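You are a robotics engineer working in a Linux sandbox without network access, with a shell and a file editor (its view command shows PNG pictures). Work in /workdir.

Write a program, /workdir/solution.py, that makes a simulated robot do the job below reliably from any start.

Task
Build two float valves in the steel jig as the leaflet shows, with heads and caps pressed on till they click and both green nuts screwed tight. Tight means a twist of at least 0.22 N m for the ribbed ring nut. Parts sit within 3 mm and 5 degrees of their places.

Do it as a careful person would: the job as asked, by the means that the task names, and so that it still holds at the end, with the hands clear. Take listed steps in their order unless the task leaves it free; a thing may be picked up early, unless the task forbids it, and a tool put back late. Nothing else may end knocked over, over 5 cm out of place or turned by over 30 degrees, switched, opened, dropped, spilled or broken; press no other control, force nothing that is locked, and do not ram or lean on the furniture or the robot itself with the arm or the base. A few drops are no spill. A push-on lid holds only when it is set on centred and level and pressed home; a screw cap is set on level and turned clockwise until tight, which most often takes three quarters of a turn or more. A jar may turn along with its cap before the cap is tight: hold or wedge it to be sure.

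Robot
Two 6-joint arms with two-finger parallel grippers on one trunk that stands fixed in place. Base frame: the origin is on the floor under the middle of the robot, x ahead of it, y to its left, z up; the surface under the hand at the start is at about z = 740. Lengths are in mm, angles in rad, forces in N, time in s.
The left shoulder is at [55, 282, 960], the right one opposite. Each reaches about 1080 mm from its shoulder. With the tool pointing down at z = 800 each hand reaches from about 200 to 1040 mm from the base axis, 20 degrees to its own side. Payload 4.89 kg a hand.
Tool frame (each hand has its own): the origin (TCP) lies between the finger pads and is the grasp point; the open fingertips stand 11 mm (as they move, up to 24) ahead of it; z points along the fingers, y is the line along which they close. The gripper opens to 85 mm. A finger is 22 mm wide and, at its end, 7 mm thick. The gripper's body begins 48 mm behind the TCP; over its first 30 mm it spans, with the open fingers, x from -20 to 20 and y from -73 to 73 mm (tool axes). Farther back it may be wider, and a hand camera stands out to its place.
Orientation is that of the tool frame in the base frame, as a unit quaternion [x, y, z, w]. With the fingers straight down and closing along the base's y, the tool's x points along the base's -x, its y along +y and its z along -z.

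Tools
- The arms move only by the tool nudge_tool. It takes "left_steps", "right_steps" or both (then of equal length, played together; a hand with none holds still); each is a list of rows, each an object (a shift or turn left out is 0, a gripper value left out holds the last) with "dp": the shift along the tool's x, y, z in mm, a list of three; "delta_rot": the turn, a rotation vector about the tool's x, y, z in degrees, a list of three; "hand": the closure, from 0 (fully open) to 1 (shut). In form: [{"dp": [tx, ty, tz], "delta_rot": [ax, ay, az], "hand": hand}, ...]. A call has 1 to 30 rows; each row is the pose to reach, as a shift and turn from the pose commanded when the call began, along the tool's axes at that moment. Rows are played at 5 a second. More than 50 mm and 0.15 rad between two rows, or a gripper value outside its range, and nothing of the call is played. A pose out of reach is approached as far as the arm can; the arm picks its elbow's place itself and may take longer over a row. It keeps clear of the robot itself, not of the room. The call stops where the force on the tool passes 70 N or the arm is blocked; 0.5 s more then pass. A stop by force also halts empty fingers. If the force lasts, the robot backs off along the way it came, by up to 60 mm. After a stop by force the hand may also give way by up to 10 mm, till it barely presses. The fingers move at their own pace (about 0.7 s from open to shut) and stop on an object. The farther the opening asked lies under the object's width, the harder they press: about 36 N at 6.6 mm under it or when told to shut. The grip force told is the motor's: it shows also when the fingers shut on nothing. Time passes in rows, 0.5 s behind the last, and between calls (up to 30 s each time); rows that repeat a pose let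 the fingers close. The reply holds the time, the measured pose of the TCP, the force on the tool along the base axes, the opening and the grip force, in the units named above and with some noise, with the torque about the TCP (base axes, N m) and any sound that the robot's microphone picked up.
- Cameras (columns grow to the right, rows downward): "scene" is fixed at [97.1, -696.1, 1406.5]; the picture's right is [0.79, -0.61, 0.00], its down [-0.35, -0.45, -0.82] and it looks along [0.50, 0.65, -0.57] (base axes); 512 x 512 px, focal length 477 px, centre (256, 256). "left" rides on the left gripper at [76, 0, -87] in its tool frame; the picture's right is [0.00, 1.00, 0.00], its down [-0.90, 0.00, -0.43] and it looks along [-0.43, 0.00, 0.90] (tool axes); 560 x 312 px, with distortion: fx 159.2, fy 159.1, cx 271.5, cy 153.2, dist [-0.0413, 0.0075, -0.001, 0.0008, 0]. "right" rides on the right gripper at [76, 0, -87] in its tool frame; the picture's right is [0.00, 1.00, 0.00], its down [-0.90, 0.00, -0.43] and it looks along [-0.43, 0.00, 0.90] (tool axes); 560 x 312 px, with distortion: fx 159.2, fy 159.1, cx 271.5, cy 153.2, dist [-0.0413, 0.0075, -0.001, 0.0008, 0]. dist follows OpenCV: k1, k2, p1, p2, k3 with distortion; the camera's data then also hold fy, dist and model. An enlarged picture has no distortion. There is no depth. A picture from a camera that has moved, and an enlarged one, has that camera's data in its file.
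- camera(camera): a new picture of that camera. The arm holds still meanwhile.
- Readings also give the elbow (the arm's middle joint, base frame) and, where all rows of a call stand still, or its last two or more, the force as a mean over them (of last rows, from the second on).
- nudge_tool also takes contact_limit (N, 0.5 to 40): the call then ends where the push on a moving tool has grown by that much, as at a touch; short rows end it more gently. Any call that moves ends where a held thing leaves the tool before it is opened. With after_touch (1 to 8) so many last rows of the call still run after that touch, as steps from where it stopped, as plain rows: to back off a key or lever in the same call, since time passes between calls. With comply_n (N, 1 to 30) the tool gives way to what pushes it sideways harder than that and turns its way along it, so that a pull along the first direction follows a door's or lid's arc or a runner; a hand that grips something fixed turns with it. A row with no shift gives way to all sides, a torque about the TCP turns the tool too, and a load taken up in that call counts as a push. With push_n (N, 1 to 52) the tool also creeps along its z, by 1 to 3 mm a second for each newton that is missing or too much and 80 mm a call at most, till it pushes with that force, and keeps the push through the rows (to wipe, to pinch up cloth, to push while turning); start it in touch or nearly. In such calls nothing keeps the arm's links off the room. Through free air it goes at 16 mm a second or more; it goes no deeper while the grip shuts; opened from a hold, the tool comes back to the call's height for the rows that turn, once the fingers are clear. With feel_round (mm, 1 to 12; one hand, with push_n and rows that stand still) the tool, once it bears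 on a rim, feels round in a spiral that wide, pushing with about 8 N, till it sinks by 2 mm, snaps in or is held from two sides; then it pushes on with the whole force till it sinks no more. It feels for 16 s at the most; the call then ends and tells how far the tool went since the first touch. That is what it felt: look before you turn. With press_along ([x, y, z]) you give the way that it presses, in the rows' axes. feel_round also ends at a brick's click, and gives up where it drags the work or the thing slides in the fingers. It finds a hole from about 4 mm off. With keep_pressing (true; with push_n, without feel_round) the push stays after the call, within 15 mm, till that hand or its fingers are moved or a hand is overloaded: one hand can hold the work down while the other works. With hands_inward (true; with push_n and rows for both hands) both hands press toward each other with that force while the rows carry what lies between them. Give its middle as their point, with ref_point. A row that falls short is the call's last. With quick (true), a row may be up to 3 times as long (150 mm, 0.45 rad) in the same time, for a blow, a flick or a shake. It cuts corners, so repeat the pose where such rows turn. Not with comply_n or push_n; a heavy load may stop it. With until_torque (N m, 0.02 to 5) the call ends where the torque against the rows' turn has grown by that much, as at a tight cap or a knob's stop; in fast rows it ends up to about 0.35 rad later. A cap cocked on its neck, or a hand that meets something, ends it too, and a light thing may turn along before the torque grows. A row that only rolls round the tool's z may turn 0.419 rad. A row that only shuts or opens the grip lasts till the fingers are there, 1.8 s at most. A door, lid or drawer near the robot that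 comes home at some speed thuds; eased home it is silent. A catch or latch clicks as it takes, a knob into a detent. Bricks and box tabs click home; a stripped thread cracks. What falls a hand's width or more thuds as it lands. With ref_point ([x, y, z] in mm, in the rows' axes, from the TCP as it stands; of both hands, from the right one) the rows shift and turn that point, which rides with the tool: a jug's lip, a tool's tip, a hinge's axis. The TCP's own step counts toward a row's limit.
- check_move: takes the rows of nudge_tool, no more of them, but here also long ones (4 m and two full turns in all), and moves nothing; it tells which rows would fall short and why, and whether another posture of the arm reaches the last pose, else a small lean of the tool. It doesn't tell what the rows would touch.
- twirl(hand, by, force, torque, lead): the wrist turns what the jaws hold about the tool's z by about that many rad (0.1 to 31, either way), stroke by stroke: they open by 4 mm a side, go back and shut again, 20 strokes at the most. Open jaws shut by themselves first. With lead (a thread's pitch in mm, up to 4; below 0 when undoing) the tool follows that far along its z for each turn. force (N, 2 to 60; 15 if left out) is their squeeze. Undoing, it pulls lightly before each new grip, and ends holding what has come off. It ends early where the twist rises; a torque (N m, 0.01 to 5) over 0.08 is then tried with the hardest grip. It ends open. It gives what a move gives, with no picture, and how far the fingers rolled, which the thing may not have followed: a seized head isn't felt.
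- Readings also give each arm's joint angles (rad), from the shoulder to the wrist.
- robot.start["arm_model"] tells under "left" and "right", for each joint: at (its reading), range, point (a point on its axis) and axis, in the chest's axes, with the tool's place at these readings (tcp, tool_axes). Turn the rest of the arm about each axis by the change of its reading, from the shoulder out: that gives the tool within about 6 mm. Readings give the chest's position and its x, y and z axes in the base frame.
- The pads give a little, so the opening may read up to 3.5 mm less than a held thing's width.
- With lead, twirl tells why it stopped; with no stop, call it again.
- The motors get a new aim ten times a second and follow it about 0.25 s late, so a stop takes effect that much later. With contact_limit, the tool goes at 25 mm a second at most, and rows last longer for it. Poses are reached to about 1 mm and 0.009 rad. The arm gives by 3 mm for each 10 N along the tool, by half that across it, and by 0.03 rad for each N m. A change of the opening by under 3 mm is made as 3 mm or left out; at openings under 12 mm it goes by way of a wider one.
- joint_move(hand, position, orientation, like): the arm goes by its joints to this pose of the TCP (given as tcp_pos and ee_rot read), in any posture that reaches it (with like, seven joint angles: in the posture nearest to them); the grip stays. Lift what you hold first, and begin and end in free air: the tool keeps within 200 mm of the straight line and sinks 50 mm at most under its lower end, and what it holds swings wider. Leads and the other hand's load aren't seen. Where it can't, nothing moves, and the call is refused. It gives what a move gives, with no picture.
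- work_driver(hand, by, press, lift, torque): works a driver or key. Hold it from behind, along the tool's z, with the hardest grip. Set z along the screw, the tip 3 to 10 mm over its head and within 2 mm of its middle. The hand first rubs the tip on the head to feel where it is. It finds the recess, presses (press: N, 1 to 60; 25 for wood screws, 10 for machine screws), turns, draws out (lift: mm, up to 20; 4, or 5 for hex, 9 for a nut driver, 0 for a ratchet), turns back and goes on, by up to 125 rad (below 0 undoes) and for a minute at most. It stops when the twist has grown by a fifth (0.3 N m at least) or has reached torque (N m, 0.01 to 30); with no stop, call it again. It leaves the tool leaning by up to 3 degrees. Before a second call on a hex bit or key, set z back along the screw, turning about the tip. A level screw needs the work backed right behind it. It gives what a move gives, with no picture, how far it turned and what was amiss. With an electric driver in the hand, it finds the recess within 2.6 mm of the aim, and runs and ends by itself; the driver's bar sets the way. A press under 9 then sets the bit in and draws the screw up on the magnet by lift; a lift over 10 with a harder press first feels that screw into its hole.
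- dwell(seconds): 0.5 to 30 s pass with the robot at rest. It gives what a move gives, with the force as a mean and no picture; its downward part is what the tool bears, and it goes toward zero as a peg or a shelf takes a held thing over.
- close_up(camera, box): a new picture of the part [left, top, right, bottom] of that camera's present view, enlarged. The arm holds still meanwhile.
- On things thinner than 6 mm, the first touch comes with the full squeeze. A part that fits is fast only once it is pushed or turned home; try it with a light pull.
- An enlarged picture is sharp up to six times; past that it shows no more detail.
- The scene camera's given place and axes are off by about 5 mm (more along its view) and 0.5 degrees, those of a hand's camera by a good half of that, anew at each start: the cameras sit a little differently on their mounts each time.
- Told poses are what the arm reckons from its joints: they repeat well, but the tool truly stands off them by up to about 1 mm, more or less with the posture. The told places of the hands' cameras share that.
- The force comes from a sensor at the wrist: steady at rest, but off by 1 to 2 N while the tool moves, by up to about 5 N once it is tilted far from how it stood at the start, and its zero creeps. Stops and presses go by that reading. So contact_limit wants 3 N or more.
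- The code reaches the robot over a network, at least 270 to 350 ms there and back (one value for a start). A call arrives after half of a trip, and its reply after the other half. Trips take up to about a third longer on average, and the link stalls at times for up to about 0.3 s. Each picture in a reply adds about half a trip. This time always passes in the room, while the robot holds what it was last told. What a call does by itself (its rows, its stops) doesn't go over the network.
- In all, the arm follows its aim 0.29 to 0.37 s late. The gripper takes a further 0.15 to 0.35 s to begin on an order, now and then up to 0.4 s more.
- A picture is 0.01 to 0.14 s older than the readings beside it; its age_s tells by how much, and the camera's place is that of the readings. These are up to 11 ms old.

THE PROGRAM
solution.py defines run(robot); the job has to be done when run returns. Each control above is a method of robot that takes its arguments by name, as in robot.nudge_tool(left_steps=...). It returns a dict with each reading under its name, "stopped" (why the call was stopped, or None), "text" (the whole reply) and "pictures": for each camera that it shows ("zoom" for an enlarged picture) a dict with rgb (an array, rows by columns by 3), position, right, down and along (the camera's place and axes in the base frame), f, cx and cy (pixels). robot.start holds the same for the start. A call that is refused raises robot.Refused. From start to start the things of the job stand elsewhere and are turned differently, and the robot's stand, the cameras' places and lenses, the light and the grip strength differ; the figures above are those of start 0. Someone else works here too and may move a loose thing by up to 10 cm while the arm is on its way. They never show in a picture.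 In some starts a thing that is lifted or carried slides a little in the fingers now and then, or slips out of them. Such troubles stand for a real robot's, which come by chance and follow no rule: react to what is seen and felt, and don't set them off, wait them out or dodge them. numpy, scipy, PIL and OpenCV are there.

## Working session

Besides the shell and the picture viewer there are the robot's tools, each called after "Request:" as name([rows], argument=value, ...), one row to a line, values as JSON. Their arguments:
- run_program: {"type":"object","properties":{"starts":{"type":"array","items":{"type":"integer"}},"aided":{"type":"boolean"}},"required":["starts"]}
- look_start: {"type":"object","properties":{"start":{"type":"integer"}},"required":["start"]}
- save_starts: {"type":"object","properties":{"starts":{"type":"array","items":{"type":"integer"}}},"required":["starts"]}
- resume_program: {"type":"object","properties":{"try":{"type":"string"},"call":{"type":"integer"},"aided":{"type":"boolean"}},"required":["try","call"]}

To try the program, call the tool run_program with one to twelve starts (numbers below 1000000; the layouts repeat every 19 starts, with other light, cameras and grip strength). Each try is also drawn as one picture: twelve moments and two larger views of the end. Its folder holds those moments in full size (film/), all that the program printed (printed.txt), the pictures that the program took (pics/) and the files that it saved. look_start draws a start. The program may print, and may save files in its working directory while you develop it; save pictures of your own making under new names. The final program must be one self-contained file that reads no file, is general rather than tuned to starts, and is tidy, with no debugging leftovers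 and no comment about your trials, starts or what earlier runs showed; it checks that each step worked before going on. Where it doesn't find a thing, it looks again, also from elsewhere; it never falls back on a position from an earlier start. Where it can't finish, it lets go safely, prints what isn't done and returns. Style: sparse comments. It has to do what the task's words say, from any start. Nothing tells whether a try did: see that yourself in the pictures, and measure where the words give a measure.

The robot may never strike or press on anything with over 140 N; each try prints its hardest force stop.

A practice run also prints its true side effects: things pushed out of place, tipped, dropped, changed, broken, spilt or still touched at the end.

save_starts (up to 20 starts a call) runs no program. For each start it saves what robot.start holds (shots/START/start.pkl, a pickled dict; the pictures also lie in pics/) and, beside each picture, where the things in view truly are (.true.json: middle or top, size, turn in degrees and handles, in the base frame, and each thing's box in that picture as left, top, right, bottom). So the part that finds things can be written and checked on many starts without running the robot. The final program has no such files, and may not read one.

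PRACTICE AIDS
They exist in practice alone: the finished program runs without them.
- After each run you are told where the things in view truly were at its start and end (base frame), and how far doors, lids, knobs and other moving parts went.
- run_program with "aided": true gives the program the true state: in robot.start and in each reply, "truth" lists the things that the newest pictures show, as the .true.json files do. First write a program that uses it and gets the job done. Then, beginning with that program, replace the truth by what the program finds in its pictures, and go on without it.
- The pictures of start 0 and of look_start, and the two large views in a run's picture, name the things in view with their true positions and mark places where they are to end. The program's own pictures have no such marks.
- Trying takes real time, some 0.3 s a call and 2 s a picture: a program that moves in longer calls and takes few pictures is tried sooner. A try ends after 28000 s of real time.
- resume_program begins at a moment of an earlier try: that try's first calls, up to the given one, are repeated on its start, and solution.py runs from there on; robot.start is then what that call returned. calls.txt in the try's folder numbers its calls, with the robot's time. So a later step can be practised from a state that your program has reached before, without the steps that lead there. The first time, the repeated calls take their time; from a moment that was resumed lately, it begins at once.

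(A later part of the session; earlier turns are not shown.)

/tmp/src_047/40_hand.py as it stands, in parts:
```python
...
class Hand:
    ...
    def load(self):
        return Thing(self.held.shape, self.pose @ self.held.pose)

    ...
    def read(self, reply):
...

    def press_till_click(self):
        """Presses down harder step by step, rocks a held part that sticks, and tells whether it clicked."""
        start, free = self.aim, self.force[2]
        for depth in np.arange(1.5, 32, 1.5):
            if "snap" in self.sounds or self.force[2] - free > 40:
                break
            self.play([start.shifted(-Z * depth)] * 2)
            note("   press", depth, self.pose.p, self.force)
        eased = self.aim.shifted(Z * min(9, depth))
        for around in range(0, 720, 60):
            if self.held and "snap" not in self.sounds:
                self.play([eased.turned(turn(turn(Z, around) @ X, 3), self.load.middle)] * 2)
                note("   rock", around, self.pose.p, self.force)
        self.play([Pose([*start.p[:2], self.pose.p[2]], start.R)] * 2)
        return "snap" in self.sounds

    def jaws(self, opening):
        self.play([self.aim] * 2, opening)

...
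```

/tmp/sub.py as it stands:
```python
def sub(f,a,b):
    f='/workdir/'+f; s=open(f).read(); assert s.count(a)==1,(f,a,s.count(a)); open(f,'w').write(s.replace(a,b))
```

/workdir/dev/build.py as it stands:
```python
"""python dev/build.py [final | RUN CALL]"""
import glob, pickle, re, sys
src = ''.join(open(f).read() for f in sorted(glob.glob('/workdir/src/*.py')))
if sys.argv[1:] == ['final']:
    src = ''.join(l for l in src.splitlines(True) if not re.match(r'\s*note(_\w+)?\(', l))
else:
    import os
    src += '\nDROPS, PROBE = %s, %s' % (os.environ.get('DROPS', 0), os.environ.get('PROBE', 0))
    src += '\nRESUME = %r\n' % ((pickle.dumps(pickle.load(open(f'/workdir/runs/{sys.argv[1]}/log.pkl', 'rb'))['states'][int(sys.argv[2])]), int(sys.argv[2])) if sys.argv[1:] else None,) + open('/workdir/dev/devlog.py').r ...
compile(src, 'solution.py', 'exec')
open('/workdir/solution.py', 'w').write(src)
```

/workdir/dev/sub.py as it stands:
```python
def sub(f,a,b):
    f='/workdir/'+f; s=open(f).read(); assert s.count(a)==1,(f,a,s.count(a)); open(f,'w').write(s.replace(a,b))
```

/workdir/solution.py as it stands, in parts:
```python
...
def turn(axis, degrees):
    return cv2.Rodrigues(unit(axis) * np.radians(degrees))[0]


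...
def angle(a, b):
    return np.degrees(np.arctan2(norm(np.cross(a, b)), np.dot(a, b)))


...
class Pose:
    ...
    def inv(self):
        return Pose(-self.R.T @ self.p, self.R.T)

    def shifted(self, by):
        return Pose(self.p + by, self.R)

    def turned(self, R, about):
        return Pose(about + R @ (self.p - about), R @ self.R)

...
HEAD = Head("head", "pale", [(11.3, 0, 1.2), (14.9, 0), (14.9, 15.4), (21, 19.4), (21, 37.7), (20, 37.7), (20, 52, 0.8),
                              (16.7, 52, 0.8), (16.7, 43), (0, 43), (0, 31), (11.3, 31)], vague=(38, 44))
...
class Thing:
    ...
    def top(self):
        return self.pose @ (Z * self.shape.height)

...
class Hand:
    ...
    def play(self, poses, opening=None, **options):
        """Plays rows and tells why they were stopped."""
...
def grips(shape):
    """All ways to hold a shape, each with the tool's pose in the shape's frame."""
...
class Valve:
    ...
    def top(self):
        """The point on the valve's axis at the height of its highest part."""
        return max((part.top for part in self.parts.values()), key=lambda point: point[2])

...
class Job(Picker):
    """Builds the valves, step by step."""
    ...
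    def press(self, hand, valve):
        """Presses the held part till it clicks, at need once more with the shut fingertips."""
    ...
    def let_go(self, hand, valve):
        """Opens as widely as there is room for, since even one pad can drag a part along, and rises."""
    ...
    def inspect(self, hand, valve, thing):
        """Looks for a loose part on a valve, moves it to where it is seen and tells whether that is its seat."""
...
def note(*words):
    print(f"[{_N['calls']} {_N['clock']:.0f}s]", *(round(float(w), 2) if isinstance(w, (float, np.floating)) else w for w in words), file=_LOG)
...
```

```bash
cd /workdir && sed -n 130,222p src/15_shapes.py; cat dev/t_filter.py; grep -n -A32 "set on head left" runs/049_start111/log.txt | cut -c1-170 | head -60
```

```text
        self.middle, self.size = (low + high) / 2, norm(high - low) / 2

    def distance(self, points):
        gap = np.inf
        for centre, half in zip(self.centres, self.halves):
            x, y, z = (np.abs(points[..., k] - centre[k]) - half[k] for k in range(3))
            outside = np.sqrt(np.maximum(x, 0) ** 2 + np.maximum(y, 0) ** 2 + np.maximum(z, 0) ** 2)
            gap = np.minimum(gap, outside + np.minimum(np.maximum(np.maximum(x, y), z), 0))
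        return gap

    @cached_property
    def cloud(self):
        points = []
        for centre, half in zip(self.centres, self.halves):
            grid = np.stack(np.meshgrid(*(np.linspace(-1, 1, int(h / 3) + 2) for h in half)), -1).reshape(-1, 3)
            points.append(centre + half * grid[np.abs(grid).max(1) == 1])
        return np.vstack(points)


class Sheet(Blocks):
    """A board that stretches along x from the middle of its lower edge."""

    def __init__(self, colour, length, width, thickness):
        super().__init__([[(0, -width / 2, -thickness), (length, width / 2, 0)]])
        self.colour = colour
        self.corners = np.array([[0, -0.5, 0], [0, 0.5, 0], [1, 0.5, 0], [1, -0.5, 0]]) * [length, width, 0]

    def edges(self, eye):
        return np.vstack([edge_rows(line(a, b, 5), unit(b - a), np.cross(Z, unit(b - a)), 0.3)
                          for a, b in zip(self.corners, np.roll(self.corners, -1, 0))])


class Group:
    """Shapes that are fixed to each other, each at its pose."""

    def __init__(self, colour, *members):
        self.colour, self.members = colour, members
        self.cloud = np.vstack([pose @ shape.cloud for shape, pose in members])
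        self.middle = (self.cloud.min(0) + self.cloud.max(0)) / 2
        self.size = norm(self.cloud - self.middle, axis=1).max()

    def distance(self, points):
        return np.min([shape.distance(pose.inv() @ points) for shape, pose in self.members], axis=0)

    def edges(self, eye):
        rows = []
        for shape, pose in self.members:
            own = shape.edges(pose.inv() @ eye)
            rows.append(edge_rows(pose @ own[:, :3], own[:, 3:6] @ pose.R.T, own[:, 6:9] @ pose.R.T, own[:, 9]))
        return np.vstack(rows)


@lru_cache(maxsize=None)
def gripper(opening, whole=True):
    """The fingers at an opening in whole mm; with `whole`, also the palm, camera and wrist."""
    h, t = opening / 2, tip_ahead(opening)
    finger = [[(-11, h, t - 37.5), (11, h + 7, t)], [(-8, h + 7, t - 45), (8, h + 14.5, t - 6)],
              [(-14, h + 7, t - 56), (14, h + 24, t - 36)], [(-14, h + 7, t - 70), (14, h + 33, t - 45)]]
    body = []
    if whole:
        finger += [[(-19.5, h + 1, t - 62), (19.5, h + 16, t - 40)], [(-14, h + 7, -58), (14, 51 + h / 2, -34)]]
        body = [[(-20, -45, -100), (20, 45, -48)], [(-20, -73, -88), (20, 73, -56)], [(-38, -38, -175), (38, 38, -88)],
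                [(-58, -17, -122), (101, 17, -80)]]
    return Blocks(finger + [np.array(box) * [1, -1, 1] for box in finger] + body)


def polygon(radius, z, count):
    corners = circle(count) @ turn(Z, 180 / count).T * radius + Z * z
    return list(zip(corners, np.roll(corners, 1, 0)))


TUBE = Turned("tube", "pale", [(8, 0), (10.4, 0, 1), (10.4, 36), (16.2, 36), (16.2, 46), (20, 46), (20, 49, 0.6),
                               (11, 49), (11, 170, 1), (8, 170)], vague=(30, 45))
COLLAR = Turned("collar", "red", [(11.75, 0, 1), (16.9, 0, 1), (16.9, 24, 1), (11.75, 24, 1)])
GUARD = Turned("guard", "pale", [(11.75, 0, 1), (28.5, 0, 1.8), (28.5, 36), (26.3, 36), (26.3, 3.5), (11.75, 3.5)])
FLOAT = Turned("float", "blue", [(12.25, 0), (24.3, 0, 2), (24.3, 50, 2), (12.25, 50)])
FILTER = Turned("filter", "yellow", [(0, 0), (6.6, 0, 2), (6.6, 32), (9.1, 32), (9.1, 33.5), (6.2, 33.5), (6.2, 43.7, 1.2),
                                     (0, 43.7)])
HEAD = Head("head", "pale", [(11.3, 0, 1.2), (14.9, 0), (14.9, 15.4), (21, 19.4), (21, 37.7), (20, 37.7), (20, 52, 0.8),
                              (16.7, 52, 0.8), (16.7, 43), (0, 43), (0, 31), (11.3, 31)], vague=(38, 44))
DIAPHRAGM = Turned("diaphragm", "black", [(0, 0), (15.9, 0), (15.9, 4), (6, 4), (6, 13.7), (0, 13.7)], polygon(1.85, 14, 8))
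INSERT = Turned("insert", "orange", [(7, 0, 1), (16, 0, 1), (16, 5), (18.5, 5), (18.5, 8), (11, 8), (11, 27, 0.8),
                                     (0, 27), (0, 12), (7, 12)])
NUT = Turned("nut", "green", [(20.5, 0), (24.7, 0), (24.7, 16, 0.8), (12, 16), (12, 13), (20.5, 13)])
CAP = Turned("cap", "blue", [(11.2, 0, 1), (14.45, 0), (14.45, 17, 2.1), (0, 17), (0, 13), (11.2, 13)])
SOCKET = Turned("socket", "pale", [(0, 0), (27, 0), (27, 52), (0, 52)], polygon(20.25, 52.01, 6), vague=(-1, 1))
SOCKETS = Group("pale", (SOCKET, Pose([0, 60, -52])), (SOCKET, Pose([0, -60, -52])))
PLATE = Sheet("pale", 120, 230, 10)
TRUNK = Blocks([[(-300, -280, 0), (160, 280, 900)]])
LEAFLET = Sheet("pale", 297, 420, 4)
HOLDERS = [Turned("holder", "beige", [(bore, 0), (r, 0), (r, h), (bore, h)])
           for bore, r, h in ((11.2, 17, 38), (7, 11, 34), (0, 12, 6), (0, 10, 10), (0, 6.5, 6))]
PARTS = TUBE, COLLAR, GUARD, FLOAT, FILTER, HEAD, DIAPHRAGM, INSERT, NUT, CAP
import glob,re,sys,numpy as np
rows=[]
for d in sorted(sum([glob.glob(f'/workdir/runs/{r}_start*') for r in sys.argv[1:]],[])):
    L=open(d+'/log.txt').read().splitlines(); V={}; side=None; mode=None
    for l in L:
        if m:=re.search(r'set on filter (\w+)',l): side=m[1]; mode='held'; V.setdefault(side,{}).setdefault('n',0); V[side]['n']+=1
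        elif m:=re.search(r'inspect filter (left|right)',l): side=m[1]; mode='free'
        elif m:=re.search(r'fit (\d+) centre',l): fid=int(m[1])
        elif m:=re.search(r'off centre \[(.*?)\]',l): V[side][mode]=np.array(m[1].split(),float)/100; V[side][mode+'id']=fid
        elif m:=re.search(r'set on head (\w+)',l): side=m[1]; mode='head'; V[side]['F']=0; V[side]['z']=[]
        elif mode=='head' and (m:=re.search(r'(press|rock) \S+ \[(.*?)\] \[(.*?)\]',l)): V[side]['F']=max(V[side]['F'],float(m[3].split()[2]))
        elif mode=='head' and (m:=re.search(r'inspect head (left|right) \[(.*?)\] \S+ free \[.*?\] (\S+)',l)): V[side]['tilt']=float(m[3]); V[side]['ho']=m[2]; mode=None
    for s,v in V.items():
        if 'F' in v: rows.append((d.split('/')[-1],s,v))
for d,s,v in sorted(rows,key=lambda r:-np.hypot(*r[2]['free']))[:int(40)]:
    print(d[:3],d[9:],s[0],'n',v['n'],'held %5.2f %5.2f'%tuple(v['held']),'free %5.2f %5.2f'%tuple(v['free']),'|%.2f|'%np.hypot(*v['free']),'F %.0f'%v['F'],'tilt',v.get('tilt'),'id',v['freeid'],'***'*(v['F']>27))
for s in('left','right'):
    D=np.array([v['free']-v['held'] for d,t,v in rows if t==s]); H=np.array([v['held'] for d,t,v in rows if t==s]); print(s,len(D),'free-held',D.mean(0).round(2),D.std(0).round(2),'held',H.mean(0).round(2),H.std(0).round(2))
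print([(d,s,v['F'],v['free']) for d,s,v in rows if v['F']>25])
import pickle; pickle.dump(rows,open('/tmp/filters.pkl','wb'))
369:[718 989s] set on head left bottom [659.5 -29.7 914.3] seat 909 drop -2.0 [ 0.1  0.4 -0.9]
370-[719 991s]    press 1.5 [658.8 -29.4 974.6] [0.  0.  2.5]
371-[720 992s]    press 3.0 [658.8 -29.4 974.5] [0.2 0.5 4.6]
372-[721 993s]    press 4.5 [658.8 -29.4 974.4] [-0.2  0.4  8.5]
373-[722 995s]    press 6.0 [658.9 -29.5 974.4] [-0.5  1.  10.3]
374-[723 996s]    press 7.5 [659.  -29.6 974.1] [-0.8  0.8 13.6]
375-[724 997s]    press 9.0 [658.6 -30.  973.9] [-0.2  1.8 15.7]
376-[725 999s]    press 10.5 [659.  -30.  973.6] [-0.8  1.5 17.8]
377-[726 1000s]    press 12.0 [659.  -29.8 973. ] [-1.5  1.  20.1]
378-[727 1001s]    press 13.5 [659.1 -29.4 971. ] [-0.2  1.1 19.2]
379-[728 1003s]    press 15.0 [659.1 -29.9 971. ] [-0.4  1.8 21.5]
380-[729 1004s]    press 16.5 [659.1 -29.9 971. ] [-0.8  1.6 23. ]
381-[730 1005s]    press 18.0 [659.2 -29.8 971. ] [-0.9  2.1 27.5]
382-[731 1007s]    press 19.5 [659.1 -29.6 971. ] [ 0.6  2.2 28.9]
383-[732 1008s]    press 21.0 [659.6 -30.3 970.7] [-0.5  2.6 32.7]
384-[733 1009s]    press 22.5 [659.6 -30.1 970.7] [ 0.3  2.3 34.6]
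385-[734 1011s]     reply left [660.  -29.8 970.3] F [ 0.8  2.6 37.9] open 40.8  snap
386-[734 1011s]    press 24.0 [660.  -29.8 970.3] [ 0.8  2.6 37.9]
387-[736 1014s] let go left [658.7 -29.8 970.6] 13.6 [-0.2 -0.4  0.2]
388-[738 1016s] way left [array([ 679.,   16., 1021.])]
389-[741 1018s] way left [array([ 679.,  -74., 1021.])]
390-[743 1020s]   fit 72 inspect head [660.2 -29.1 935. ] tilt 0.14 support 0.51 latest 0.51
391-[743 1020s] inspect head left [1.1 0.2 0. ] 0.51 free [-0.1 -0.   0.6] 4.02 0.69
392-[744 1020s] way left [array([ 659.,  -29., 1021.])]
393-[747 1023s] way left [array([ 634.,    6., 1031.])]
394-[749 1025s]   fit 73 inspect head [660.3 -29.  935.1] tilt 0.41 support 0.52 latest 0.48
395-[749 1025s] inspect head left [1.1 0.1 0.1] 0.52 free [-0.3 -0.   0.9] 3.89 0.68
396-[749 1025s] STATE
397-[750 1025s] way left [array([ 634.,    6., 1031.]), array([649., 123., 850.])]
398-[753 1031s] way left [array([671.,  78., 850.])]
399-[756 1034s] way left [array([628.,  82., 860.])]
400-[758 1036s]   fit 74 locate head [668.   74.9 768. ] tilt 91.38 support 0.7 latest 0.69
401-[758 1036s] grip left head side 10 53 [688.5  93.5 778.6] 51.57 23.66
```

```bash
cd /workdir && cat src/10_base.py | sed -n 1,135p; cat dev/run.py
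```

```text
"""Builds two float valves in the steel jig, as the leaflet shows."""
from collections import namedtuple
from contextlib import contextmanager
from functools import cached_property, lru_cache
from itertools import cycle, islice, product

import cv2
import numpy as np
from scipy.spatial import cKDTree
from scipy.spatial.transform import Rotation

X, Y, Z = np.eye(3)
DOWN = np.diag([-1.0, 1.0, -1.0])
TABLE, MAT, PLATE_TOP, JIG_TOP = 740.0, 746.0, 750.0, 800.0
norm = np.linalg.norm

# Hue and its tolerance, then where saturation and brightness fade in and out.
COLOURS = {
    "red": (-1, 7, (0.22, 0.38, 2, 3), (0.1, 0.2, 8, 9)),
    "orange": (22, 8, (0.24, 0.38, 2, 3), (0.2, 0.35, 8, 9)),
    "yellow": (46, 8, (0.4, 0.55, 2, 3), (0.2, 0.35, 8, 9)),
    "green": (135, 20, (0.28, 0.42, 2, 3), (0.1, 0.2, 8, 9)),
    "blue": (218, 14, (0.38, 0.55, 2, 3), (0.1, 0.2, 8, 9)),
    "beige": (45, 18, (0.08, 0.13, 0.42, 0.55), (0.2, 0.35, 8, 9)),
    "pale": (0, 180, (-2, -1, 0.08, 0.135), (0.3, 0.45, 8, 9)),
    "black": (0, 180, (-2, -1, 0.13, 0.24), (-2, -1, 0.25, 0.38)),
}


class Trouble(Exception):
    """A step went wrong and may be tried again."""


class OutOfReach(Trouble):
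    """A move was not begun, as there is no way for it."""


class Lost(Trouble):
    """Things near a place are not where they were thought to be."""

    def __init__(self, why, place):
        super().__init__(why)
        self.place = place


class Slipped(Lost):
    """A part has left the fingers."""

    def __init__(self, thing):
        super().__init__(f"the {thing.shape.name} slipped from the fingers", thing.middle)
        self.thing = thing


def unit(v):
    v = np.asarray(v, float)
    return v / np.maximum(norm(v, axis=-1, keepdims=True), 1e-9)


def dot(a, b):
    return np.einsum("...i,...i", a, b)


def turn(axis, degrees):
    return cv2.Rodrigues(unit(axis) * np.radians(degrees))[0]


def spin(vector):
    return cv2.Rodrigues(np.asarray(vector, float))[0]


def rotvec(R):
    return Rotation.from_matrix(R).as_rotvec()


def angle(a, b):
    return np.degrees(np.arctan2(norm(np.cross(a, b)), np.dot(a, b)))


def swing(a, b):
    """The smallest rotation that takes direction a to b."""
    axis = np.cross(a, b)
    if norm(axis) < 1e-6:
        axis = np.cross(a, X if abs(a[0]) < 0.9 else Y)
    return turn(axis, angle(a, b))


def down(yaw):
    """The tool pointing down; at yaw 0 its camera is on the robot's side."""
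    return turn(Z, yaw) @ DOWN


def heading(v):
    return np.degrees(np.arctan2(v[1], v[0]))


def wrap(degrees, period=360):
    return (degrees + period / 2) % period - period / 2


def ramp(x, low, high):
    return np.clip((x - low) / (high - low), 0, 1)


class Pose:
    def __init__(self, p, R=np.eye(3)):
        self.p, self.R = np.array(p, float), np.array(R, float)

    def __matmul__(self, other):
        if isinstance(other, Pose):
            return Pose(self.p + self.R @ other.p, self.R @ other.R)
        return np.asarray(other, float) @ self.R.T + self.p

    def back(self, by):
        return Pose(self.p - by * self.axis, self.R)

    def inv(self):
        return Pose(-self.R.T @ self.p, self.R.T)

    def shifted(self, by):
        return Pose(self.p + by, self.R)

    def turned(self, R, about):
        return Pose(about + R @ (self.p - about), R @ self.R)

    @property
    def axis(self):
        return self.R[:, 2]


MOUNT = Pose([76, 0, -87], turn(Y, -25.44) @ turn(Z, 90))


def tip_ahead(opening):
    """How far the fingertips stand ahead of the TCP."""
    return 11 + 0.93 * (np.sqrt(57.1 ** 2 - (opening / 2 - 5) ** 2) - 43)
exec(open('/workdir/dev/lib.py').read())
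ALLSH={s.name:s for s in (*PARTS,SOCKET)}|{'plate':PLATE,'leaflet':LEAFLET,'sockets':SOCKETS}|{f'holder{i}':s for i,s in enumerate(HOLDERS)}
def unpack(t): return Thing(gripper(int(t[0][7:])) if t[0].startswith('gripper') else ALLSH[t[0]],Pose(t[1],t[2]))
class Run:
    def __init__(s,name):
        s.dir=glob.glob(f'/workdir/runs/{name}*')[0]; s.name=s.dir.split('/')[-1]; s.L=pickle.load(open(s.dir+'/log.pkl','rb')); s.fits=s.L['fits']
        s.pics=sorted(glob.glob(s.dir+'/pics/*_zoom.png'),key=lambda f:int(f.split('/')[-1].split('_')[0]))[-len(s.L['views']):]
    def view(s,i):
        d=s.L['views'][i]; h=FakeHand(d['side']); h.mount=Pose(*d['mount']); h.balance=d['balance']; h.shift=d['shift']; h.opening=d['opening']
        v=View(dict(d['pic'],rgb=np.array(Image.open(s.pics[i]).convert('RGB'))),h); v.call=d['call']; return v
    def calls(s,a,b): return [s.view(i) for i,d in enumerate(s.L['views']) if a<=d['call']<=b]
    def fit(s,i):
        f=s.fits[i]; return unpack(f['thing']),[s.view(j) for j in f['views']],[unpack(o) for o in f['others']]
    def ids(s,tag=None,name=None): return [i for i,f in enumerate(s.fits) if tag in(None,f['tag']) and name in(None,f['thing'][0])]
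    def tiles(s,i,plain=False,zoom=1):
        t,V,O=s.fit(i); return [overlay(v,[] if plain else [t],O,zoom=zoom,text=f"{s.name} {i} {s.fits[i]['tag']} c{v.call}") for v in V]
    def show(s,ids,cols=4,**k): montage([x for i in ids for x in s.tiles(i,**k)],cols)
    def state(s,call=None):
        S=s.L['states']; return S[max(k for k in S if call is None or k<=call)]
class Stub:
    Refused=KeyError
def job_at(R,call=None):
    st=R.state(call); rb=Stub(); base=pickle.load(open('/workdir/shots/0/start.pkl','rb')); rb.start=dict(base,**st['start']); job=Job(rb)
    for h,s in zip(job.hands,st['hands']):
        h.mount,h.bias,h.width=Pose(*s['mount']),s['bias'],s['width']; h.aim=h.pose=Pose(*s['aim']); h.q=h.chain.posture(h.aim)
        h.held=s['held'] and unpack(s['held']); h.grip=s['grip'] and Grip(*s['grip'])._replace(pose=Pose(*s['grip'][3]))
        h.opening=h.width or (h.grip.opening if h.grip else 85)
    job.jig,job.fixed,job.loose=Pose(*st['jig']),[unpack(t) for t in st['fixed']],[unpack(t) for t in st['loose']]; job.leaflet=job.fixed[0]
    for name,parts in st['valves']:
        parts=[unpack(t) for t in parts]; job.valves.append(Valve(name,parts[0])); job.valves[-1].parts={t.shape:t for t in parts}
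    return job
```

```bash
cd /workdir && cat > /tmp/exp.py <<'EOF'

def _push(hand, pose, free, most):
    for depth in np.arange(1.5, 32, 1.5):
        if "snap" in hand.sounds or hand.force[2] - free > most:
            break
        hand.play([pose.shifted(-Z * depth)] * 2)
        note("   press", depth, hand.pose.p, hand.force)
def _build(self):
    valve = self.valves[0]; hand = self.hands[1]
    hand.grip = grips(HEAD)[0]
    start, free = hand.aim, hand.force[2]
    _push(hand, start, free, 25)
    for around in (0, 90, 180, 270):
        if "snap" in hand.sounds:
            break
        rest = Pose([*start.p[:2], hand.pose.p[2]], start.R)
        hand.play([rest] * 3)
        note('unloaded', hand.pose.p, hand.force)
        lean = turn(Z, around) @ X
        tilted = rest.turned(turn(np.cross(Z, lean), 2), np.r_[valve.top[:2], 913])
        hand.play([tilted] * 3)
        note('tilted', around, hand.pose.p, hand.force, angle(hand.pose.axis, start.axis))
        for d in (3, 6, 9):
            hand.play([tilted.shifted(-Z * d)] * 2)
            note("   press", d, hand.pose.p, hand.force, hand.sounds)
    hand.play([Pose([*start.p[:2], hand.pose.p[2]], start.R)] * 3)
    note('straight', hand.pose.p, hand.force)
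    thing = hand.load
    self.let_go(hand, valve)
    self.loose.append(thing)
    self.inspect(hand, valve, thing)
Job.build = _build
Job.clear_away = lambda self: None
EOF
python dev/build.py 051_start111 679 && cat /tmp/exp.py >> solution.py
```

```text
(no output)
```

Request:
resume_program(try="051_start111", call=679)

```text
start 111: the program ran to its end; ended at 965 s after 18 calls; force stops 0; side effects: none; picture: runs/052_start111/film.png
truly, at the start (base frame, mm): riser tube middle [803.0, 290.0, 831.0], turned 53.0 degrees; height collar middle [696.0, 160.0, 758.0], turned 90.0 degrees; float guard middle [723.0, 223.0, 764.0], turned 83.0 degrees; ring float middle [803.0, 88.0, 771.0], turned 2.0 degrees; inlet filter middle [594.0, 70.0, 768.0], turned 120.0 degrees; rubber diaphragm middle [509.0, 148.0, 747.0], turned 63.0 degrees; pilot insert middle [644.0, 213.0, 759.0], turned -102.0 degrees; riser tube middle [611.0, -476.0, 831.0], turned 131.0 degrees; height collar middle [680.0, -360.0, 758.0], turned -90.0 degrees; float guard middle [782.0, -350.0, 764.0], turned 32.0 degrees; ring float middle [796.0, -455.0, 771.0], turned 137.0 degrees; inlet filter middle [518.0, -308.0, 748.0], turned -112.0 degrees; rubber diaphragm middle [544.0, -462.0, 751.0], turned -104.0 degrees; pilot insert middle [595.0, -334.0, 759.0], turned -90.0 degrees; spout head middle [665.0, 78.0, 763.0], turned 140.0 degrees; ribbed ring nut middle [685.0, 312.0, 754.0], turned 40.0 degrees
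truly, at the end (base frame, mm): riser tube middle [660.0, -30.0, 842.0], turned 87.0 degrees; float guard middle [660.0, -30.0, 848.0], turned 83.0 degrees; ring float middle [659.0, -30.0, 859.0], turned 4.0 degrees; inlet filter middle [659.0, -30.0, 917.0], turned 32.0 degrees; rubber diaphragm middle [509.0, 148.0, 747.0], turned 63.0 degrees; pilot insert middle [644.0, 213.0, 759.0], turned -102.0 degrees; riser tube middle [660.0, -150.0, 842.0], turned 148.0 degrees; float guard middle [660.0, -150.0, 848.0], turned 45.0 degrees; ring float middle [661.0, -149.0, 859.0], turned 134.0 degrees; inlet filter middle [660.0, -150.0, 917.0], turned 111.0 degrees; rubber diaphragm middle [544.0, -462.0, 751.0], turned -104.0 degrees; pilot insert middle [595.0, -334.0, 759.0], turned -90.0 degrees; spout head middle [660.0, -37.0, 935.0], turned -90.0 degrees; ribbed ring nut middle [685.0, 312.0, 754.0], turned 40.0 degrees; dust cap middle [647.0, 157.0, 754.0], turned 37.0 degrees; spout head middle [680.0, -444.0, 772.0], turned -90.0 degrees
The left valve isn't done: it lacks the head; it lacks the diaphragm; it lacks the insert; it lacks the nut; it lacks the cap.
The right valve isn't done: it lacks the head; it lacks the diaphragm; it lacks the insert; it lacks the nut; it lacks the cap.
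```

```bash
cd /workdir && cut -c1-170 runs/052_start111/log.txt
```

```text
[679 941s]     reply left [ 590.1  240.1 1050.9] F [ 0.2 -0.4 -0.4] open 55.6 stopped in row 10 (right hand): the force on the tool changed by as much as was asked; the c
[679 941s]     reply right [659.8 -30.4 979.5] F [-0.3 -0.3  1.3] open 40.0 stopped in row 10 (right hand): the force on the tool changed by as much as was asked; the com
[679 941s]     reply left [ 588.4  240.7 1050.2] F [ 0.2 -0.4 -0.4] open 55.6 stopped in row 10 (right hand): the force on the tool changed by as much as was asked; the c
[679 941s]     reply right [658.9 -30.  978.8] F [-0.3 -0.3  1.3] open 40.0 stopped in row 10 (right hand): the force on the tool changed by as much as was asked; the com
[680 943s]    press 1.5 [659.  -30.  978.7] [-0.8 -0.2  3.6]
[681 945s]    press 3.0 [658.9 -30.1 978.7] [-0.7 -0.7  5.4]
[682 946s]    press 4.5 [659.  -30.1 978.7] [-1.1 -0.7  9.5]
[683 947s]    press 6.0 [659.  -30.1 978.7] [-1.4 -0.9 11.4]
[684 949s]    press 7.5 [659.2 -30.  978.5] [-1.4 -0.7 15. ]
[685 950s]    press 9.0 [659.7 -29.7 978. ] [-1.9 -0.9 16.6]
[686 951s]    press 10.5 [659.5 -29.9 977.6] [-1.5 -0.3 19.1]
[687 953s]    press 12.0 [659.9 -29.6 977.2] [-1.7 -0.7 20.3]
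[688 954s]     reply right [659.6 -29.6 973.2] F [-0.7  0.  14.9] open 40.0  snap
[688 954s]    press 13.5 [659.6 -29.6 973.2] [-0.7  0.  14.9]
[689 956s] straight [659.7 -29.5 973.2] [-0.4  0.3  1.3]
[690 957s] let go right [659.  -30.4 973.1] 13.6 [-0.6  0.4  1.1]
[692 959s] way right [array([ 679.,   16., 1015.])]
[695 962s] way right [array([ 679.,  -74., 1015.])]
[697 965s]   fit 0 inspect head [659.1 -28.8 934.9] tilt 0.06 support 0.68 latest 0.68
[697 965s] inspect head left [-0.2  0.4 -0.1] 0.68 free [ 0.1  0.  -0.6] 0.63 0.69
[697 965s] STATE
[697 965s] END cpu 1.62 real 28.1 MB 107
```

```bash
cd /workdir && grep -n STATE runs/049_start111/log.txt | sed -n 8,14p; sed -n 355,369p runs/049_start111/log.txt | cut -c1-150; grep -n -B3 -A24 "set on head left" runs/049_start118/log.txt | cut -c1-130 | head -40;  grep STATE runs/049_start118/log.txt | sed -n 10,16p
```

```text
174:[368 499s] STATE
196:[412 562s] STATE
217:[454 619s] STATE
239:[497 678s] STATE
274:[543 740s] STATE
321:[622 852s] STATE
333:[645 886s] STATE
[691 946s]   fit 68 locate head [548.2 -38.5 935.5] tilt 0.49 support 0.62 latest 0.61
[691 946s] grip left head top 13 53 [548.2 -38.8 970.8] -84.17 0.49
[692 946s] way left [array([ 548.,  -39., 1012.])]
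[696 953s]   fit 69 take head [548.2 -38.4 935.7] tilt 0.5 support 0.59 latest 0.43
[700 959s] way left [array([ 589.,  241., 1050.])]
[702 965s] way right [array([ 589., -419., 1050.])]
[704 970s] way left [array([ 703.,   -4., 1025.])]
[707 973s] way left [array([ 703.,  -54., 1025.])]
[709 975s]   fit 70 mate tube [659.  -29.2 842.1] tilt 0.06 support 0.63 latest 0.6
[709 975s] mate [658.9 -29.3 927.1] [659.  -29.3 927.1]
[710 975s]   fit 71 hold head [703.8 -53.3 990.4] tilt 0.53 support 0.67 latest 0.67
[710 975s] in hand [-0.1  0.  61.3] [-0.4  0.5 60.3] 0.34
[711 975s] way left [array([ 659.,  -30., 1019.])]
[718 989s]     reply left [659.3 -29.9 974.6] F [ 0.1  0.4 -0.9] open 40.8 stopped in row 10 (left hand): the force on the tool changed by as much as 
[718 989s] set on head left bottom [659.5 -29.7 914.3] seat 909 drop -2.0 [ 0.1  0.4 -0.9]
397-[728 1043s] in hand [-0.3  0.  60.6] [-0.4  0.1 60.6] 0.06
398-[729 1043s] way left [array([ 660.,   21., 1019.])]
399-[735 1056s]     reply left [660.   20.6 977.6] F [ 0.7 -1.2 -0.6] open 41.2 stopped in row 10 (left hand): the force on the to
400:[735 1056s] set on head left bottom [660.9  20.6 917. ] seat 909 drop -2.0 [ 0.7 -1.2 -0.6]
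401-[736 1057s]    press 1.5 [659.1  20.3 976.6] [ 1.4 -1.  -0.9]
402-[737 1059s]    press 3.0 [659.1  20.5 975.3] [ 1.  -1.5 -0.3]
403-[738 1060s]    press 4.5 [659.3  20.5 975.3] [ 0.7 -1.   4.4]
404-[739 1062s]    press 6.0 [659.5  20.6 975.2] [ 1.1 -0.8  6.3]
405-[740 1063s]    press 7.5 [659.8  20.4 975.1] [ 0.4 -1.1  8.2]
406-[741 1064s]    press 9.0 [659.9  20.4 974.6] [ 0.3 -0.5 11.4]
407-[742 1066s]    press 10.5 [659.5  20.5 974.2] [ 1.2 -0.4 13.3]
408-[743 1067s]    press 12.0 [659.8  20.6 973.8] [-0.1 -0.4 15.7]
409-[744 1069s]    press 13.5 [659.8  20.6 973.4] [-0.1  0.  17.8]
410-[745 1070s]    press 15.0 [659.8  20.5 973. ] [ 0.3  0.1 19.4]
411-[746 1072s]    press 16.5 [659.8  20.7 971.1] [ 1.4  0.8 17.8]
412-[747 1073s]    press 18.0 [659.9  20.8 971. ] [ 1.1  1.4 21.3]
413-[748 1075s]    press 19.5 [659.9  20.9 971. ] [ 0.6  1.4 23.4]
414-[749 1076s]    press 21.0 [660.1  20.9 971. ] [ 0.2  2.1 27.3]
415-[750 1078s]    press 22.5 [660.3  20.8 970.9] [ 0.1  1.9 28.8]
416-[751 1079s]    press 24.0 [661.2  20.8 970.4] [ 0.9  1.7 32.3]
417-[752 1080s]     reply left [661.3  20.6 970.3] F [ 1.5  2.2 34.5] open 41.2  snap
418-[752 1080s]    press 25.5 [661.3  20.6 970.3] [ 1.5  2.2 34.5]
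419-[754 1084s] let go left [659.5  20.2 970.4] 13.6 [ 1.4 -0.9  0.1]
420-[756 1086s] way left [array([ 680.,   66., 1024.])]
421-[759 1088s] way left [array([ 680.,  -24., 1024.])]
422-[761 1091s]   fit 77 inspect head [661.5  21.1 935. ] tilt 0.2 support 0.48 latest 0.48
423-[761 1091s] inspect head left [ 1. -0.  0.] 0.48 free [-0.2 -0.   0.8] 4.13 0.68
424-[762 1091s] way left [array([ 660.,   21., 1024.])]
[465 676s] STATE
[484 702s] STATE
[573 825s] STATE
[649 934s] STATE
[703 1011s] STATE
[767 1096s] STATE
[787 1129s] STATE
```

```bash
cd /workdir && cat > /tmp/exp.py <<'EOF'

def _build(self):
    valve = self.valves[0]; hand = self.hands[0]
    self.hands[1].aim = self.hands[1].pose; self.hands[1].held = None
    hand.grip = grips(HEAD)[0]
    self.loose = [t for t in self.loose if t.shape is not HEAD]
    hand.held = Thing(HEAD, hand.pose.inv() @ Pose([659.3, -29.5, 910.7], turn(Z, -90))); hand.width = hand.opening
    start, free = Pose([659.3, -29.9, 974.6], hand.pose.R), 0
    hand.aim = start.shifted(-Z * 13.5)
    for around in (0, 90, 180, 270):
        if "snap" in hand.sounds:
            break
        rest = Pose([*start.p[:2], hand.pose.p[2]], start.R)
        hand.play([rest] * 3)
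        note('unloaded', hand.pose.p, hand.force)
        lean = turn(Z, around) @ X
        tilted = rest.turned(turn(np.cross(Z, lean), 2), np.r_[valve.top[:2], 913])
        hand.play([tilted] * 3)
        note('tilted', around, hand.pose.p, hand.force, angle(hand.pose.axis, start.axis))
        for d in (3, 6, 9):
            hand.play([tilted.shifted(-Z * d)] * 2)
            note("   press", d, hand.pose.p, hand.force, hand.sounds)
    hand.play([Pose([*start.p[:2], hand.pose.p[2]], start.R)] * 3)
    note('straight', hand.pose.p, hand.force)
    thing = hand.load
    self.let_go(hand, valve)
    self.loose.append(thing)
    self.inspect(hand, valve, thing)
Job.build = _build
Job.clear_away = lambda self: None
EOF
python dev/build.py 049_start111 645 && cat /tmp/exp.py >> solution.py
```

```text
(no output)
```

Request:
resume_program(try="049_start111", call=727)

```text
start 111: the program ran to its end; ended at 1034 s after 24 calls; force stops 0; side effects: none; picture: runs/053_start111/film.png
truly, at the start (base frame, mm): riser tube middle [803.0, 290.0, 831.0], turned 53.0 degrees; height collar middle [696.0, 160.0, 758.0], turned 90.0 degrees; float guard middle [723.0, 223.0, 764.0], turned 83.0 degrees; ring float middle [803.0, 88.0, 771.0], turned 2.0 degrees; inlet filter middle [594.0, 70.0, 768.0], turned 120.0 degrees; rubber diaphragm middle [509.0, 148.0, 747.0], turned 63.0 degrees; pilot insert middle [644.0, 213.0, 759.0], turned -102.0 degrees; riser tube middle [611.0, -476.0, 831.0], turned 131.0 degrees; height collar middle [680.0, -360.0, 758.0], turned -90.0 degrees; float guard middle [782.0, -350.0, 764.0], turned 32.0 degrees; ring float middle [796.0, -455.0, 771.0], turned 137.0 degrees; inlet filter middle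 [518.0, -308.0, 748.0], turned -112.0 degrees; rubber diaphragm middle [544.0, -462.0, 751.0], turned -104.0 degrees; pilot insert middle [595.0, -334.0, 759.0], turned -90.0 degrees; spout head middle [665.0, 78.0, 763.0], turned 140.0 degrees; ribbed ring nut middle [685.0, 312.0, 754.0], turned 40.0 degrees
truly, at the end (base frame, mm): riser tube middle [660.0, -30.0, 842.0], turned 87.0 degrees; height collar middle [660.0, -30.0, 818.0], turned 80.0 degrees; float guard middle [660.0, -30.0, 848.0], turned 83.0 degrees; ring float middle [659.0, -30.0, 859.0], turned 4.0 degrees; inlet filter middle [659.0, -30.0, 917.0], turned 33.0 degrees; rubber diaphragm middle [509.0, 148.0, 747.0], turned 63.0 degrees; pilot insert middle [644.0, 213.0, 759.0], turned -102.0 degrees; riser tube middle [660.0, -150.0, 842.0], turned 148.0 degrees; height collar middle [660.0, -149.0, 818.0], turned -54.0 degrees; float guard middle [660.0, -150.0, 848.0], turned 45.0 degrees; ring float middle [661.0, -149.0, 859.0], turned 134.0 degrees; inlet filter middle [660.0, -150.0, 917.0], turned 111.0 degrees; rubber diaphragm middle [544.0, -462.0, 751.0], turned -104.0 degrees; pilot insert middle [595.0, -334.0, 759.0], turned -90.0 degrees; spout head middle [665.0, 78.0, 763.0], turned 140.0 degrees; ribbed ring nut middle [685.0, 312.0, 754.0], turned 40.0 degrees
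The left valve isn't done: it lacks the head; it lacks the diaphragm; it lacks the insert; it lacks the nut; it lacks the cap.
The right valve isn't done: it lacks the head; it lacks the diaphragm; it lacks the insert; it lacks the nut; it lacks the cap.
```

```bash
cd /workdir && cut -c1-170 runs/053_start111/log.txt
```

```text
[646 1004s] unloaded [658.4 -30.  970.9] [ 0.8 -0.1  0.3]
[647 1006s] tilted 0 [660.6 -29.6 971.1] [0.7 0.2 0.1] 2.41
[648 1007s]    press 3 [660.7 -29.5 971.1] [-0.2  0.5  5.8] []
[649 1008s]    press 6 [660.7 -29.6 971.1] [-0.6  0.7 11.9] []
[650 1010s]    press 9 [660.9 -29.6 971.1] [-1.4  1.3 17.5] []
[651 1011s] unloaded [658.1 -29.5 971.1] [ 0.6  0.2 -0.1]
[652 1013s] tilted 90 [657.9 -27.2 971.1] [0.5 0.6 0.4] 1.95
[653 1014s]    press 3 [658.5 -27.6 970.9] [0.1 1.1 6. ] []
[654 1015s]    press 6 [658.9 -27.4 970.8] [-0.2  1.1  9.9] []
[655 1017s]    press 9 [658.8 -27.7 970.9] [ 0.1  2.2 15.5] []
[656 1018s] unloaded [658.8 -29.8 971.3] [ 0.6 -1.1 -0.6]
[657 1020s] tilted 180 [656.3 -29.9 971.1] [ 0.3 -0.4 -0.1] 1.49
[658 1021s]    press 3 [656.6 -29.9 971.1] [ 0.2 -0.1  5.4] []
[659 1022s]    press 6 [657.3 -29.8 970.9] [ 0.7  1.  10.8] []
[660 1024s]     reply left [657.2 -30.4 969.3] F [ 0.3  1.3 13.3] open 40.8  snap
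[660 1024s]    press 9 [657.2 -30.4 969.3] [ 0.3  1.3 13.3] ['snap']
[661 1025s] straight [658.5 -29.7 969.6] [ 1.  -0.3  0.4]
[662 1027s] let go left [658.4 -29.7 969.6] 13.6 [0.8 0.2 0.6]
[664 1029s] way left [array([ 679.,   16., 1016.])]
[667 1031s] way left [array([ 679.,  -74., 1016.])]
[669 1034s]   fit 0 inspect head [658.5 -28.8 934.9] tilt 0.11 support 0.67 latest 0.65
[669 1034s] inspect head left [-0.4  0.4 -0.1] 0.67 free [ 0.2 -0.1 -0.8] 0.6 0.7
[669 1034s] STATE
[669 1034s] END cpu 1.83 real 50.4 MB 107
```

```bash
cd /workdir && python - <<'EOF'
import pickle,numpy as np
rows=pickle.load(open('/tmp/filters.pkl','rb'))
print(sorted(round(v['F']) for d,s,v in rows))
EOF
grep -h -B1 "snap" runs/04[789]_start*/log.txt | grep press | sed 's/.*\] \[//; s/\]//' | awk '{printf "%d ", $3}' | tr ' ' '\n' | sort -n | uniq -c | tr '\n' ';'
```

```text
[16, 17, 17, 18, 18, 18, 18, 18, 18, 18, 18, 18, 18, 18, 18, 18, 19, 19, 19, 19, 19, 19, 19, 19, 19, 19, 19, 19, 19, 19, 19, 19, 19, 19, 19, 19, 19, 19, 19, 19, 19, 19, 19, 20, 20, 20, 20, 20, 20, 20, 20, 20, 20, 20, 20, 20, 20, 20, 20, 20, 20, 20, 20, 20, 20, 20, 20, 20, 20, 20, 20, 20, 21, 21, 21, 21, 21, 21, 21, 21, 21, 21, 21, 21, 21, 21, 21, 22, 22, 22, 34, 38]
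      1 6;      1 11;      3 12;      7 13;     22 14;     20 15;      7 16;      3 17;     16 18;     24 19;     18 20;      7 21;      1 32;      1 34;
```

```bash
cd /workdir && python - <<'EOF'
exec(open('/workdir/dev/sub.py').read())
s=open('src/40_hand.py').read()
a=s.index('    def press_till_click(self):'); b=s.index('    def jaws(self, opening):')
new='''    def press_down(self, start, force):
        """Presses harder step by step, up to a force or a click, and eases off."""
        self.play([start] * 2)
        free = self.force[2]
        for depth in np.arange(1.5, 32, 1.5):
            if "snap" in self.sounds or self.force[2] - free > force:
                break
            self.play([start.shifted(-Z * depth)] * 2)
            note("   press", depth, self.pose.p, self.force)
        self.play([Pose([*start.p[:2], self.pose.p[2]], start.R)] * 2)

    def press_till_click(self):
        """Tells whether a part clicked home; one that catches inside is leaned to one side after another."""
        start, leans = self.aim, (0, 180, 90, 270, 45, 225, 135, 315) if self.held else ()
        tries = [(np.eye(3), 24)] + [(turn(turn(Z, around) @ X, 2.2), 16) for around in leans]
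        for R, force in tries + [(np.eye(3), 30)] + tries[1:] + [(np.eye(3), 40)]:
            if "snap" not in self.sounds:
                note("   try", force)
                upright = Pose([*start.p[:2], self.pose.p[2]], start.R)
                self.press_down(upright.turned(R, self.load.pose.p if self.held else upright.p), force)
        self.play([Pose([*start.p[:2], self.pose.p[2]], start.R)] * 2)
        return "snap" in self.sounds

'''
open('src/40_hand.py','w').write(s[:a]+new+s[b:])
EOF
sed -n 1,80p dev/dry.py
```

```text
"""kinematic dry run of the planner on detected layouts"""
import sys; args=sys.argv[1:]
exec(open('/workdir/dev/lib.py').read())
VERB='-v' in args; args=[a for a in args if a!='-v']
def note(*w):
    if VERB or w[0] in('TROUBLE',): print('   ',*w)
    if w[0]=='grip' and (w[3]!='top' or w[5]<HOLDS[SH[w[2]]]['top'][0][0]+10 or w[4]<HOLDS[SH[w[2]]]['top'][0][2] or w[8]>25) and (VERB or w[3]=='slant'): print('   ',*[round(float(x)) if isinstance(x,float) else x for x in w])
def note(*w,_n=note):
    _n(*w)
    if w[0]=='way' and len(w[2])>1 and time.time()-T0[0]>3: print('    slow way',w[1:],round(time.time()-T0[0]))
    T0[0]=time.time()
T0=[time.time()]
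def ok(thing,*a,**k):
    if sys._getframe(1).f_code.co_name=="read_head": thing.pose=Pose(thing.pose.p,turn(Z,SP[0]))
    thing.support=thing.latest=1; thing.expected=100; return thing
fit=slide=find_again=spout_turned=ok
def plainness(t,*a): return -abs(wrap(t.yaw-SP[0]))*2
SP=[-90]
def best_fit(things,*a,**k): return ok(things[0])
Hand.look=Hand.snap=lambda s,*a: None
class Dry:
    width=0; Refused=KeyError
    def __init__(s,i):
        s.start=pickle.load(open(f'/workdir/shots/{i}/start.pkl','rb')); s.r=dict(s.start); s.rows=0; s.calls=0
        s.ch={k:Chain(s.start,k) for k in('left','right')}
    def nudge_tool(s,left_steps=None,right_steps=None,contact_limit=None,**o):
        k='left' if left_steps else 'right'; rows=left_steps or right_steps; r=s.r; assert len(rows)<=30
        P=Pose(r[k+'_tcp_pos'],Rotation.from_quat(r[k+'_ee_rot']).as_matrix()); q=np.array(r[k+'_joint angles'])[Chain.JOINTS]
        r['heard']=None; r['stopped']=None; last=P; s.calls+=1; s.rows+=len(rows)+5
        if sys._getframe(3).f_code.co_name=='press_till_click': r['heard']='snap'
        for row in rows:
            T=P@Pose(row['dp'],spin(np.radians(row['delta_rot'])))
            assert norm(T.p-last.p)<50 and norm(rotvec(last.R.T@T.R))<0.419
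            q=s.ch[k].solve(T,q); assert q is not None,T.p
            assert (q>s.ch[k].range[:,0]).all() and (q<s.ch[k].range[:,1]).all(),q
            last=T
            if 'hand' in row:
                w=85*(1-row['hand']); closing=sys._getframe(3).f_code.co_name=='jaws' and w<r[k+'_opening']
                r[k+'_opening']=(w+12 if w else 11) if closing else w; r[k+'_gripper_force']=35 if closing else 0
        r[k+'_tcp_pos']=last.p; r[k+'_ee_rot']=Rotation.from_matrix(last.R).as_quat(); a=np.zeros(7); a[Chain.JOINTS]=q; r[k+'_joint angles']=a
        return r
    def check_move(s,**k): return {'text':'every row'}
    def twirl(s,**k): return dict(s.r,**{'fingers rolled':18,'stopped':'torque asked'})
def scramble(job,seed):
    rng=np.random.default_rng(seed)
    for t in job.loose:
        if rng.random()<0.45 or (t.shape is TUBE and 10<t.tilt<80): continue
        for _ in range(30):
            R=turn(Z,rng.uniform(0,360))@t.pose.R
            if t.shape in(TUBE,FILTER,HEAD) and rng.random()<0.4: R=turn(Z,rng.uniform(0,360))@turn(Y,{TUBE:86,FILTER:85,HEAD:80}[t.shape])@turn(Z,rng.choice([-130,130]))
            elif t.shape not in(TUBE,FILTER,HEAD) and t.tilt<30: R=turn(Z,rng.uniform(0,360))@turn(Y,rng.uniform(5,23 if t.shape is DIAPHRAGM else 14)*(rng.random()<0.35))
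            a=rng.uniform(0,7); p=t.middle+rng.uniform(0,100)*np.array([np.cos(a),np.sin(a),0])
            n=Thing(t.shape,Pose(p-R@t.shape.middle,R)); n.pose=n.pose.shifted(Z*(MAT-n.cloud[:,2].min()))
            on_plate=(np.abs(n.cloud[:,:2]-job.jig.p[:2])<[64,119]).all(1).any()
            if not on_plate and min(o.distance(n.cloud).min() for o in job.things() if o is not t)>12 and job.leaflet.distance(n.middle+Z*60)>50 and (job.leaflet.pose.inv()@n.middle)[2]>0: t.pose=n.pose; break
for seed in map(int,args):
    i=seed%19
    DRY=Dry(i); job=Job(DRY); F=pickle.load(open(f'/workdir/dev/fixed_{i}.pkl','rb'))
    job.jig=Pose(F['jig']); job.leaflet=Thing(LEAFLET,Pose(*F['leaf']))
    job.fixed=[job.leaflet,Thing(PLATE,job.jig@Pose([-60,0,-50]))]+[Thing(HOLDERS[k],Pose(p)) for k,p in F['holders']]
    job.valves=[Valve(h.side,Thing(SOCKET,job.jig@p)) for h,(_,p) in zip(job.hands,SOCKETS.members)]
    job.loose=[Thing(SH[n],Pose(p,R)) for n,p,R in pickle.load(open(f'/workdir/dev/found_{i}.pkl','rb'))]
    for t in job.loose:
        if t.shape is DIAPHRAGM and 750.5<t.middle[2]<757 and t.pose.p[2]>741 and abs(t.middle[2]-753)>1.2:
            t.pose=Pose([*t.middle[:2],747],turn(X,-22*np.sign(job.jig.p[1]-t.middle[1])))
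        elif t.tilt<7 or t.shape is DIAPHRAGM: t.pose=Pose([*t.middle[:2],752 if t.pose.p[2]>750 else MAT if t.pose.p[2]>743 else TABLE],turn(Z,heading(t.pose.R[:,0])))
    if seed>=19: scramble(job,seed)
    job.search=lambda p: None
    def nosurvey(*a): raise Trouble('survey')
    t0=time.time(); print('layout',seed,i,job.jig.p)
    n=sum(len(job.sweep(h,[job.jig.p[:2]+[x,h.sign*y] for k,x in enumerate((-60,80,220)) for y in (110,270,430)[::(-1)**k]])) for h in job.hands)
    job.survey=nosurvey; job.off_centre=lambda *a: np.zeros(3)
    _rs=job.read_head; cnt=[0]
    def rs(h,v,_rs=_rs,cnt=cnt):
        k=cnt[0]%4; cnt[0]+=1; SP[0]=-102 if k==0 else -90; e,top=_rs(h,v)
        return e,np.r_[v.parts[SOCKET].top[:2]+[(0,0),(2.5,0.1),(2.5,-0.1),(0,0)][k],top[2]]
    job.read_head=rs
    try: job.build()
    except Trouble as e: print('   FAILED',e,[(t.shape.name,(t.middle-job.jig.p*[1,1,0]).round(),round(t.tilt)) for t in job.loose if t.shape.name in str(e)])
    print('    views',n,'cpu %.0f'%(time.time()-t0),'calls',DRY.calls,'sim %.0f s'%(DRY.rows/5),'spouts',[round(job.spout_error(v.parts[HEAD])) for v in job.valves if HEAD in v.parts],flush=True)
```

```bash
cd /workdir && sed -i "s/co_name=='press_till_click'/co_name=='press_down'/" dev/dry.py && cat > /tmp/exp.py <<'EOF'

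def _build(self):
    valve = self.valves[0]; hand = self.hands[0]
    self.hands[1].aim = self.hands[1].pose; self.hands[1].held = None
    hand.grip = grips(HEAD)[0]
    self.loose = [t for t in self.loose if t.shape is not HEAD]
    hand.held = Thing(HEAD, hand.pose.inv() @ Pose([660.9, 20.6, 917], turn(Z, -90))); hand.width = hand.opening
    hand.aim = hand.pose
    thing = hand.load
    note('clicked', self.press(hand, valve))
    self.loose.append(thing)
    self.inspect(hand, valve, thing)
Job.build = _build
Job.clear_away = lambda self: None
EOF
python dev/build.py 049_start118 703 && cat /tmp/exp.py >> solution.py
```

```text
(no output)
```

Request:
resume_program(try="049_start118", call=735)

```text
start 118: the program ran to its end; ended at 1087 s after 22 calls; force stops 0; side effects: none; picture: runs/054_start118/film.png
truly, at the start (base frame, mm): riser tube middle [801.0, 319.0, 831.0], turned -23.0 degrees; height collar middle [680.0, 240.0, 758.0], turned -90.0 degrees; float guard middle [821.0, 228.0, 762.0], turned -148.0 degrees; ring float middle [806.0, 132.0, 771.0], turned 145.0 degrees; inlet filter middle [729.0, 132.0, 768.0], turned 1.0 degrees; rubber diaphragm middle [547.0, 333.0, 752.0], turned -78.0 degrees; pilot insert middle [595.0, 266.0, 759.0], turned -90.0 degrees; riser tube middle [801.0, -260.0, 831.0], turned -72.0 degrees; height collar middle [669.0, -334.0, 758.0], turned -173.0 degrees; float guard middle [752.0, -330.0, 764.0], turned 1.0 degrees; ring float middle [828.0, -349.0, 768.0], turned -85.0 degrees; inlet filter middle [540.0, -469.0, 748.0], turned 147.0 degrees; rubber diaphragm middle [595.0, -222.0, 759.0], turned -90.0 degrees; pilot insert middle [595.0, -284.0, 759.0], turned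 -90.0 degrees; spout head middle [680.0, 156.0, 772.0], turned -90.0 degrees; ribbed ring nut middle [680.0, 320.0, 754.0], turned -90.0 degrees
truly, at the end (base frame, mm): riser tube middle [660.0, 20.0, 842.0], turned 27.0 degrees; height collar middle [660.0, 20.0, 818.0], turned -127.0 degrees; float guard middle [660.0, 20.0, 848.0], turned -150.0 degrees; ring float middle [660.0, 20.0, 859.0], turned 144.0 degrees; inlet filter middle [659.0, -99.0, 917.0], turned -139.0 degrees; rubber diaphragm middle [547.0, 333.0, 752.0], turned -79.0 degrees; pilot insert middle [595.0, 266.0, 759.0], turned -90.0 degrees; riser tube middle [660.0, -100.0, 842.0], turned -31.0 degrees; height collar middle [659.0, -100.0, 818.0], turned -118.0 degrees; float guard middle [659.0, -100.0, 848.0], turned 8.0 degrees; ring float middle [659.0, -99.0, 859.0], turned -83.0 degrees; inlet filter middle [659.0, 20.0, 917.0], turned -154.0 degrees; rubber diaphragm middle [595.0, -222.0, 759.0], turned -90.0 degrees; pilot insert middle [595.0, -284.0, 759.0], turned -90.0 degrees; spout head middle [660.0, 13.0, 935.0], turned -90.0 degrees; ribbed ring nut middle [680.0, 320.0, 754.0], turned -90.0 degrees
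The left valve isn't done: it lacks the head; it lacks the diaphragm; it lacks the insert; it lacks the nut; it lacks the cap.
The right valve isn't done: it lacks the diaphragm; it lacks the insert; it lacks the nut; it lacks the cap.
```

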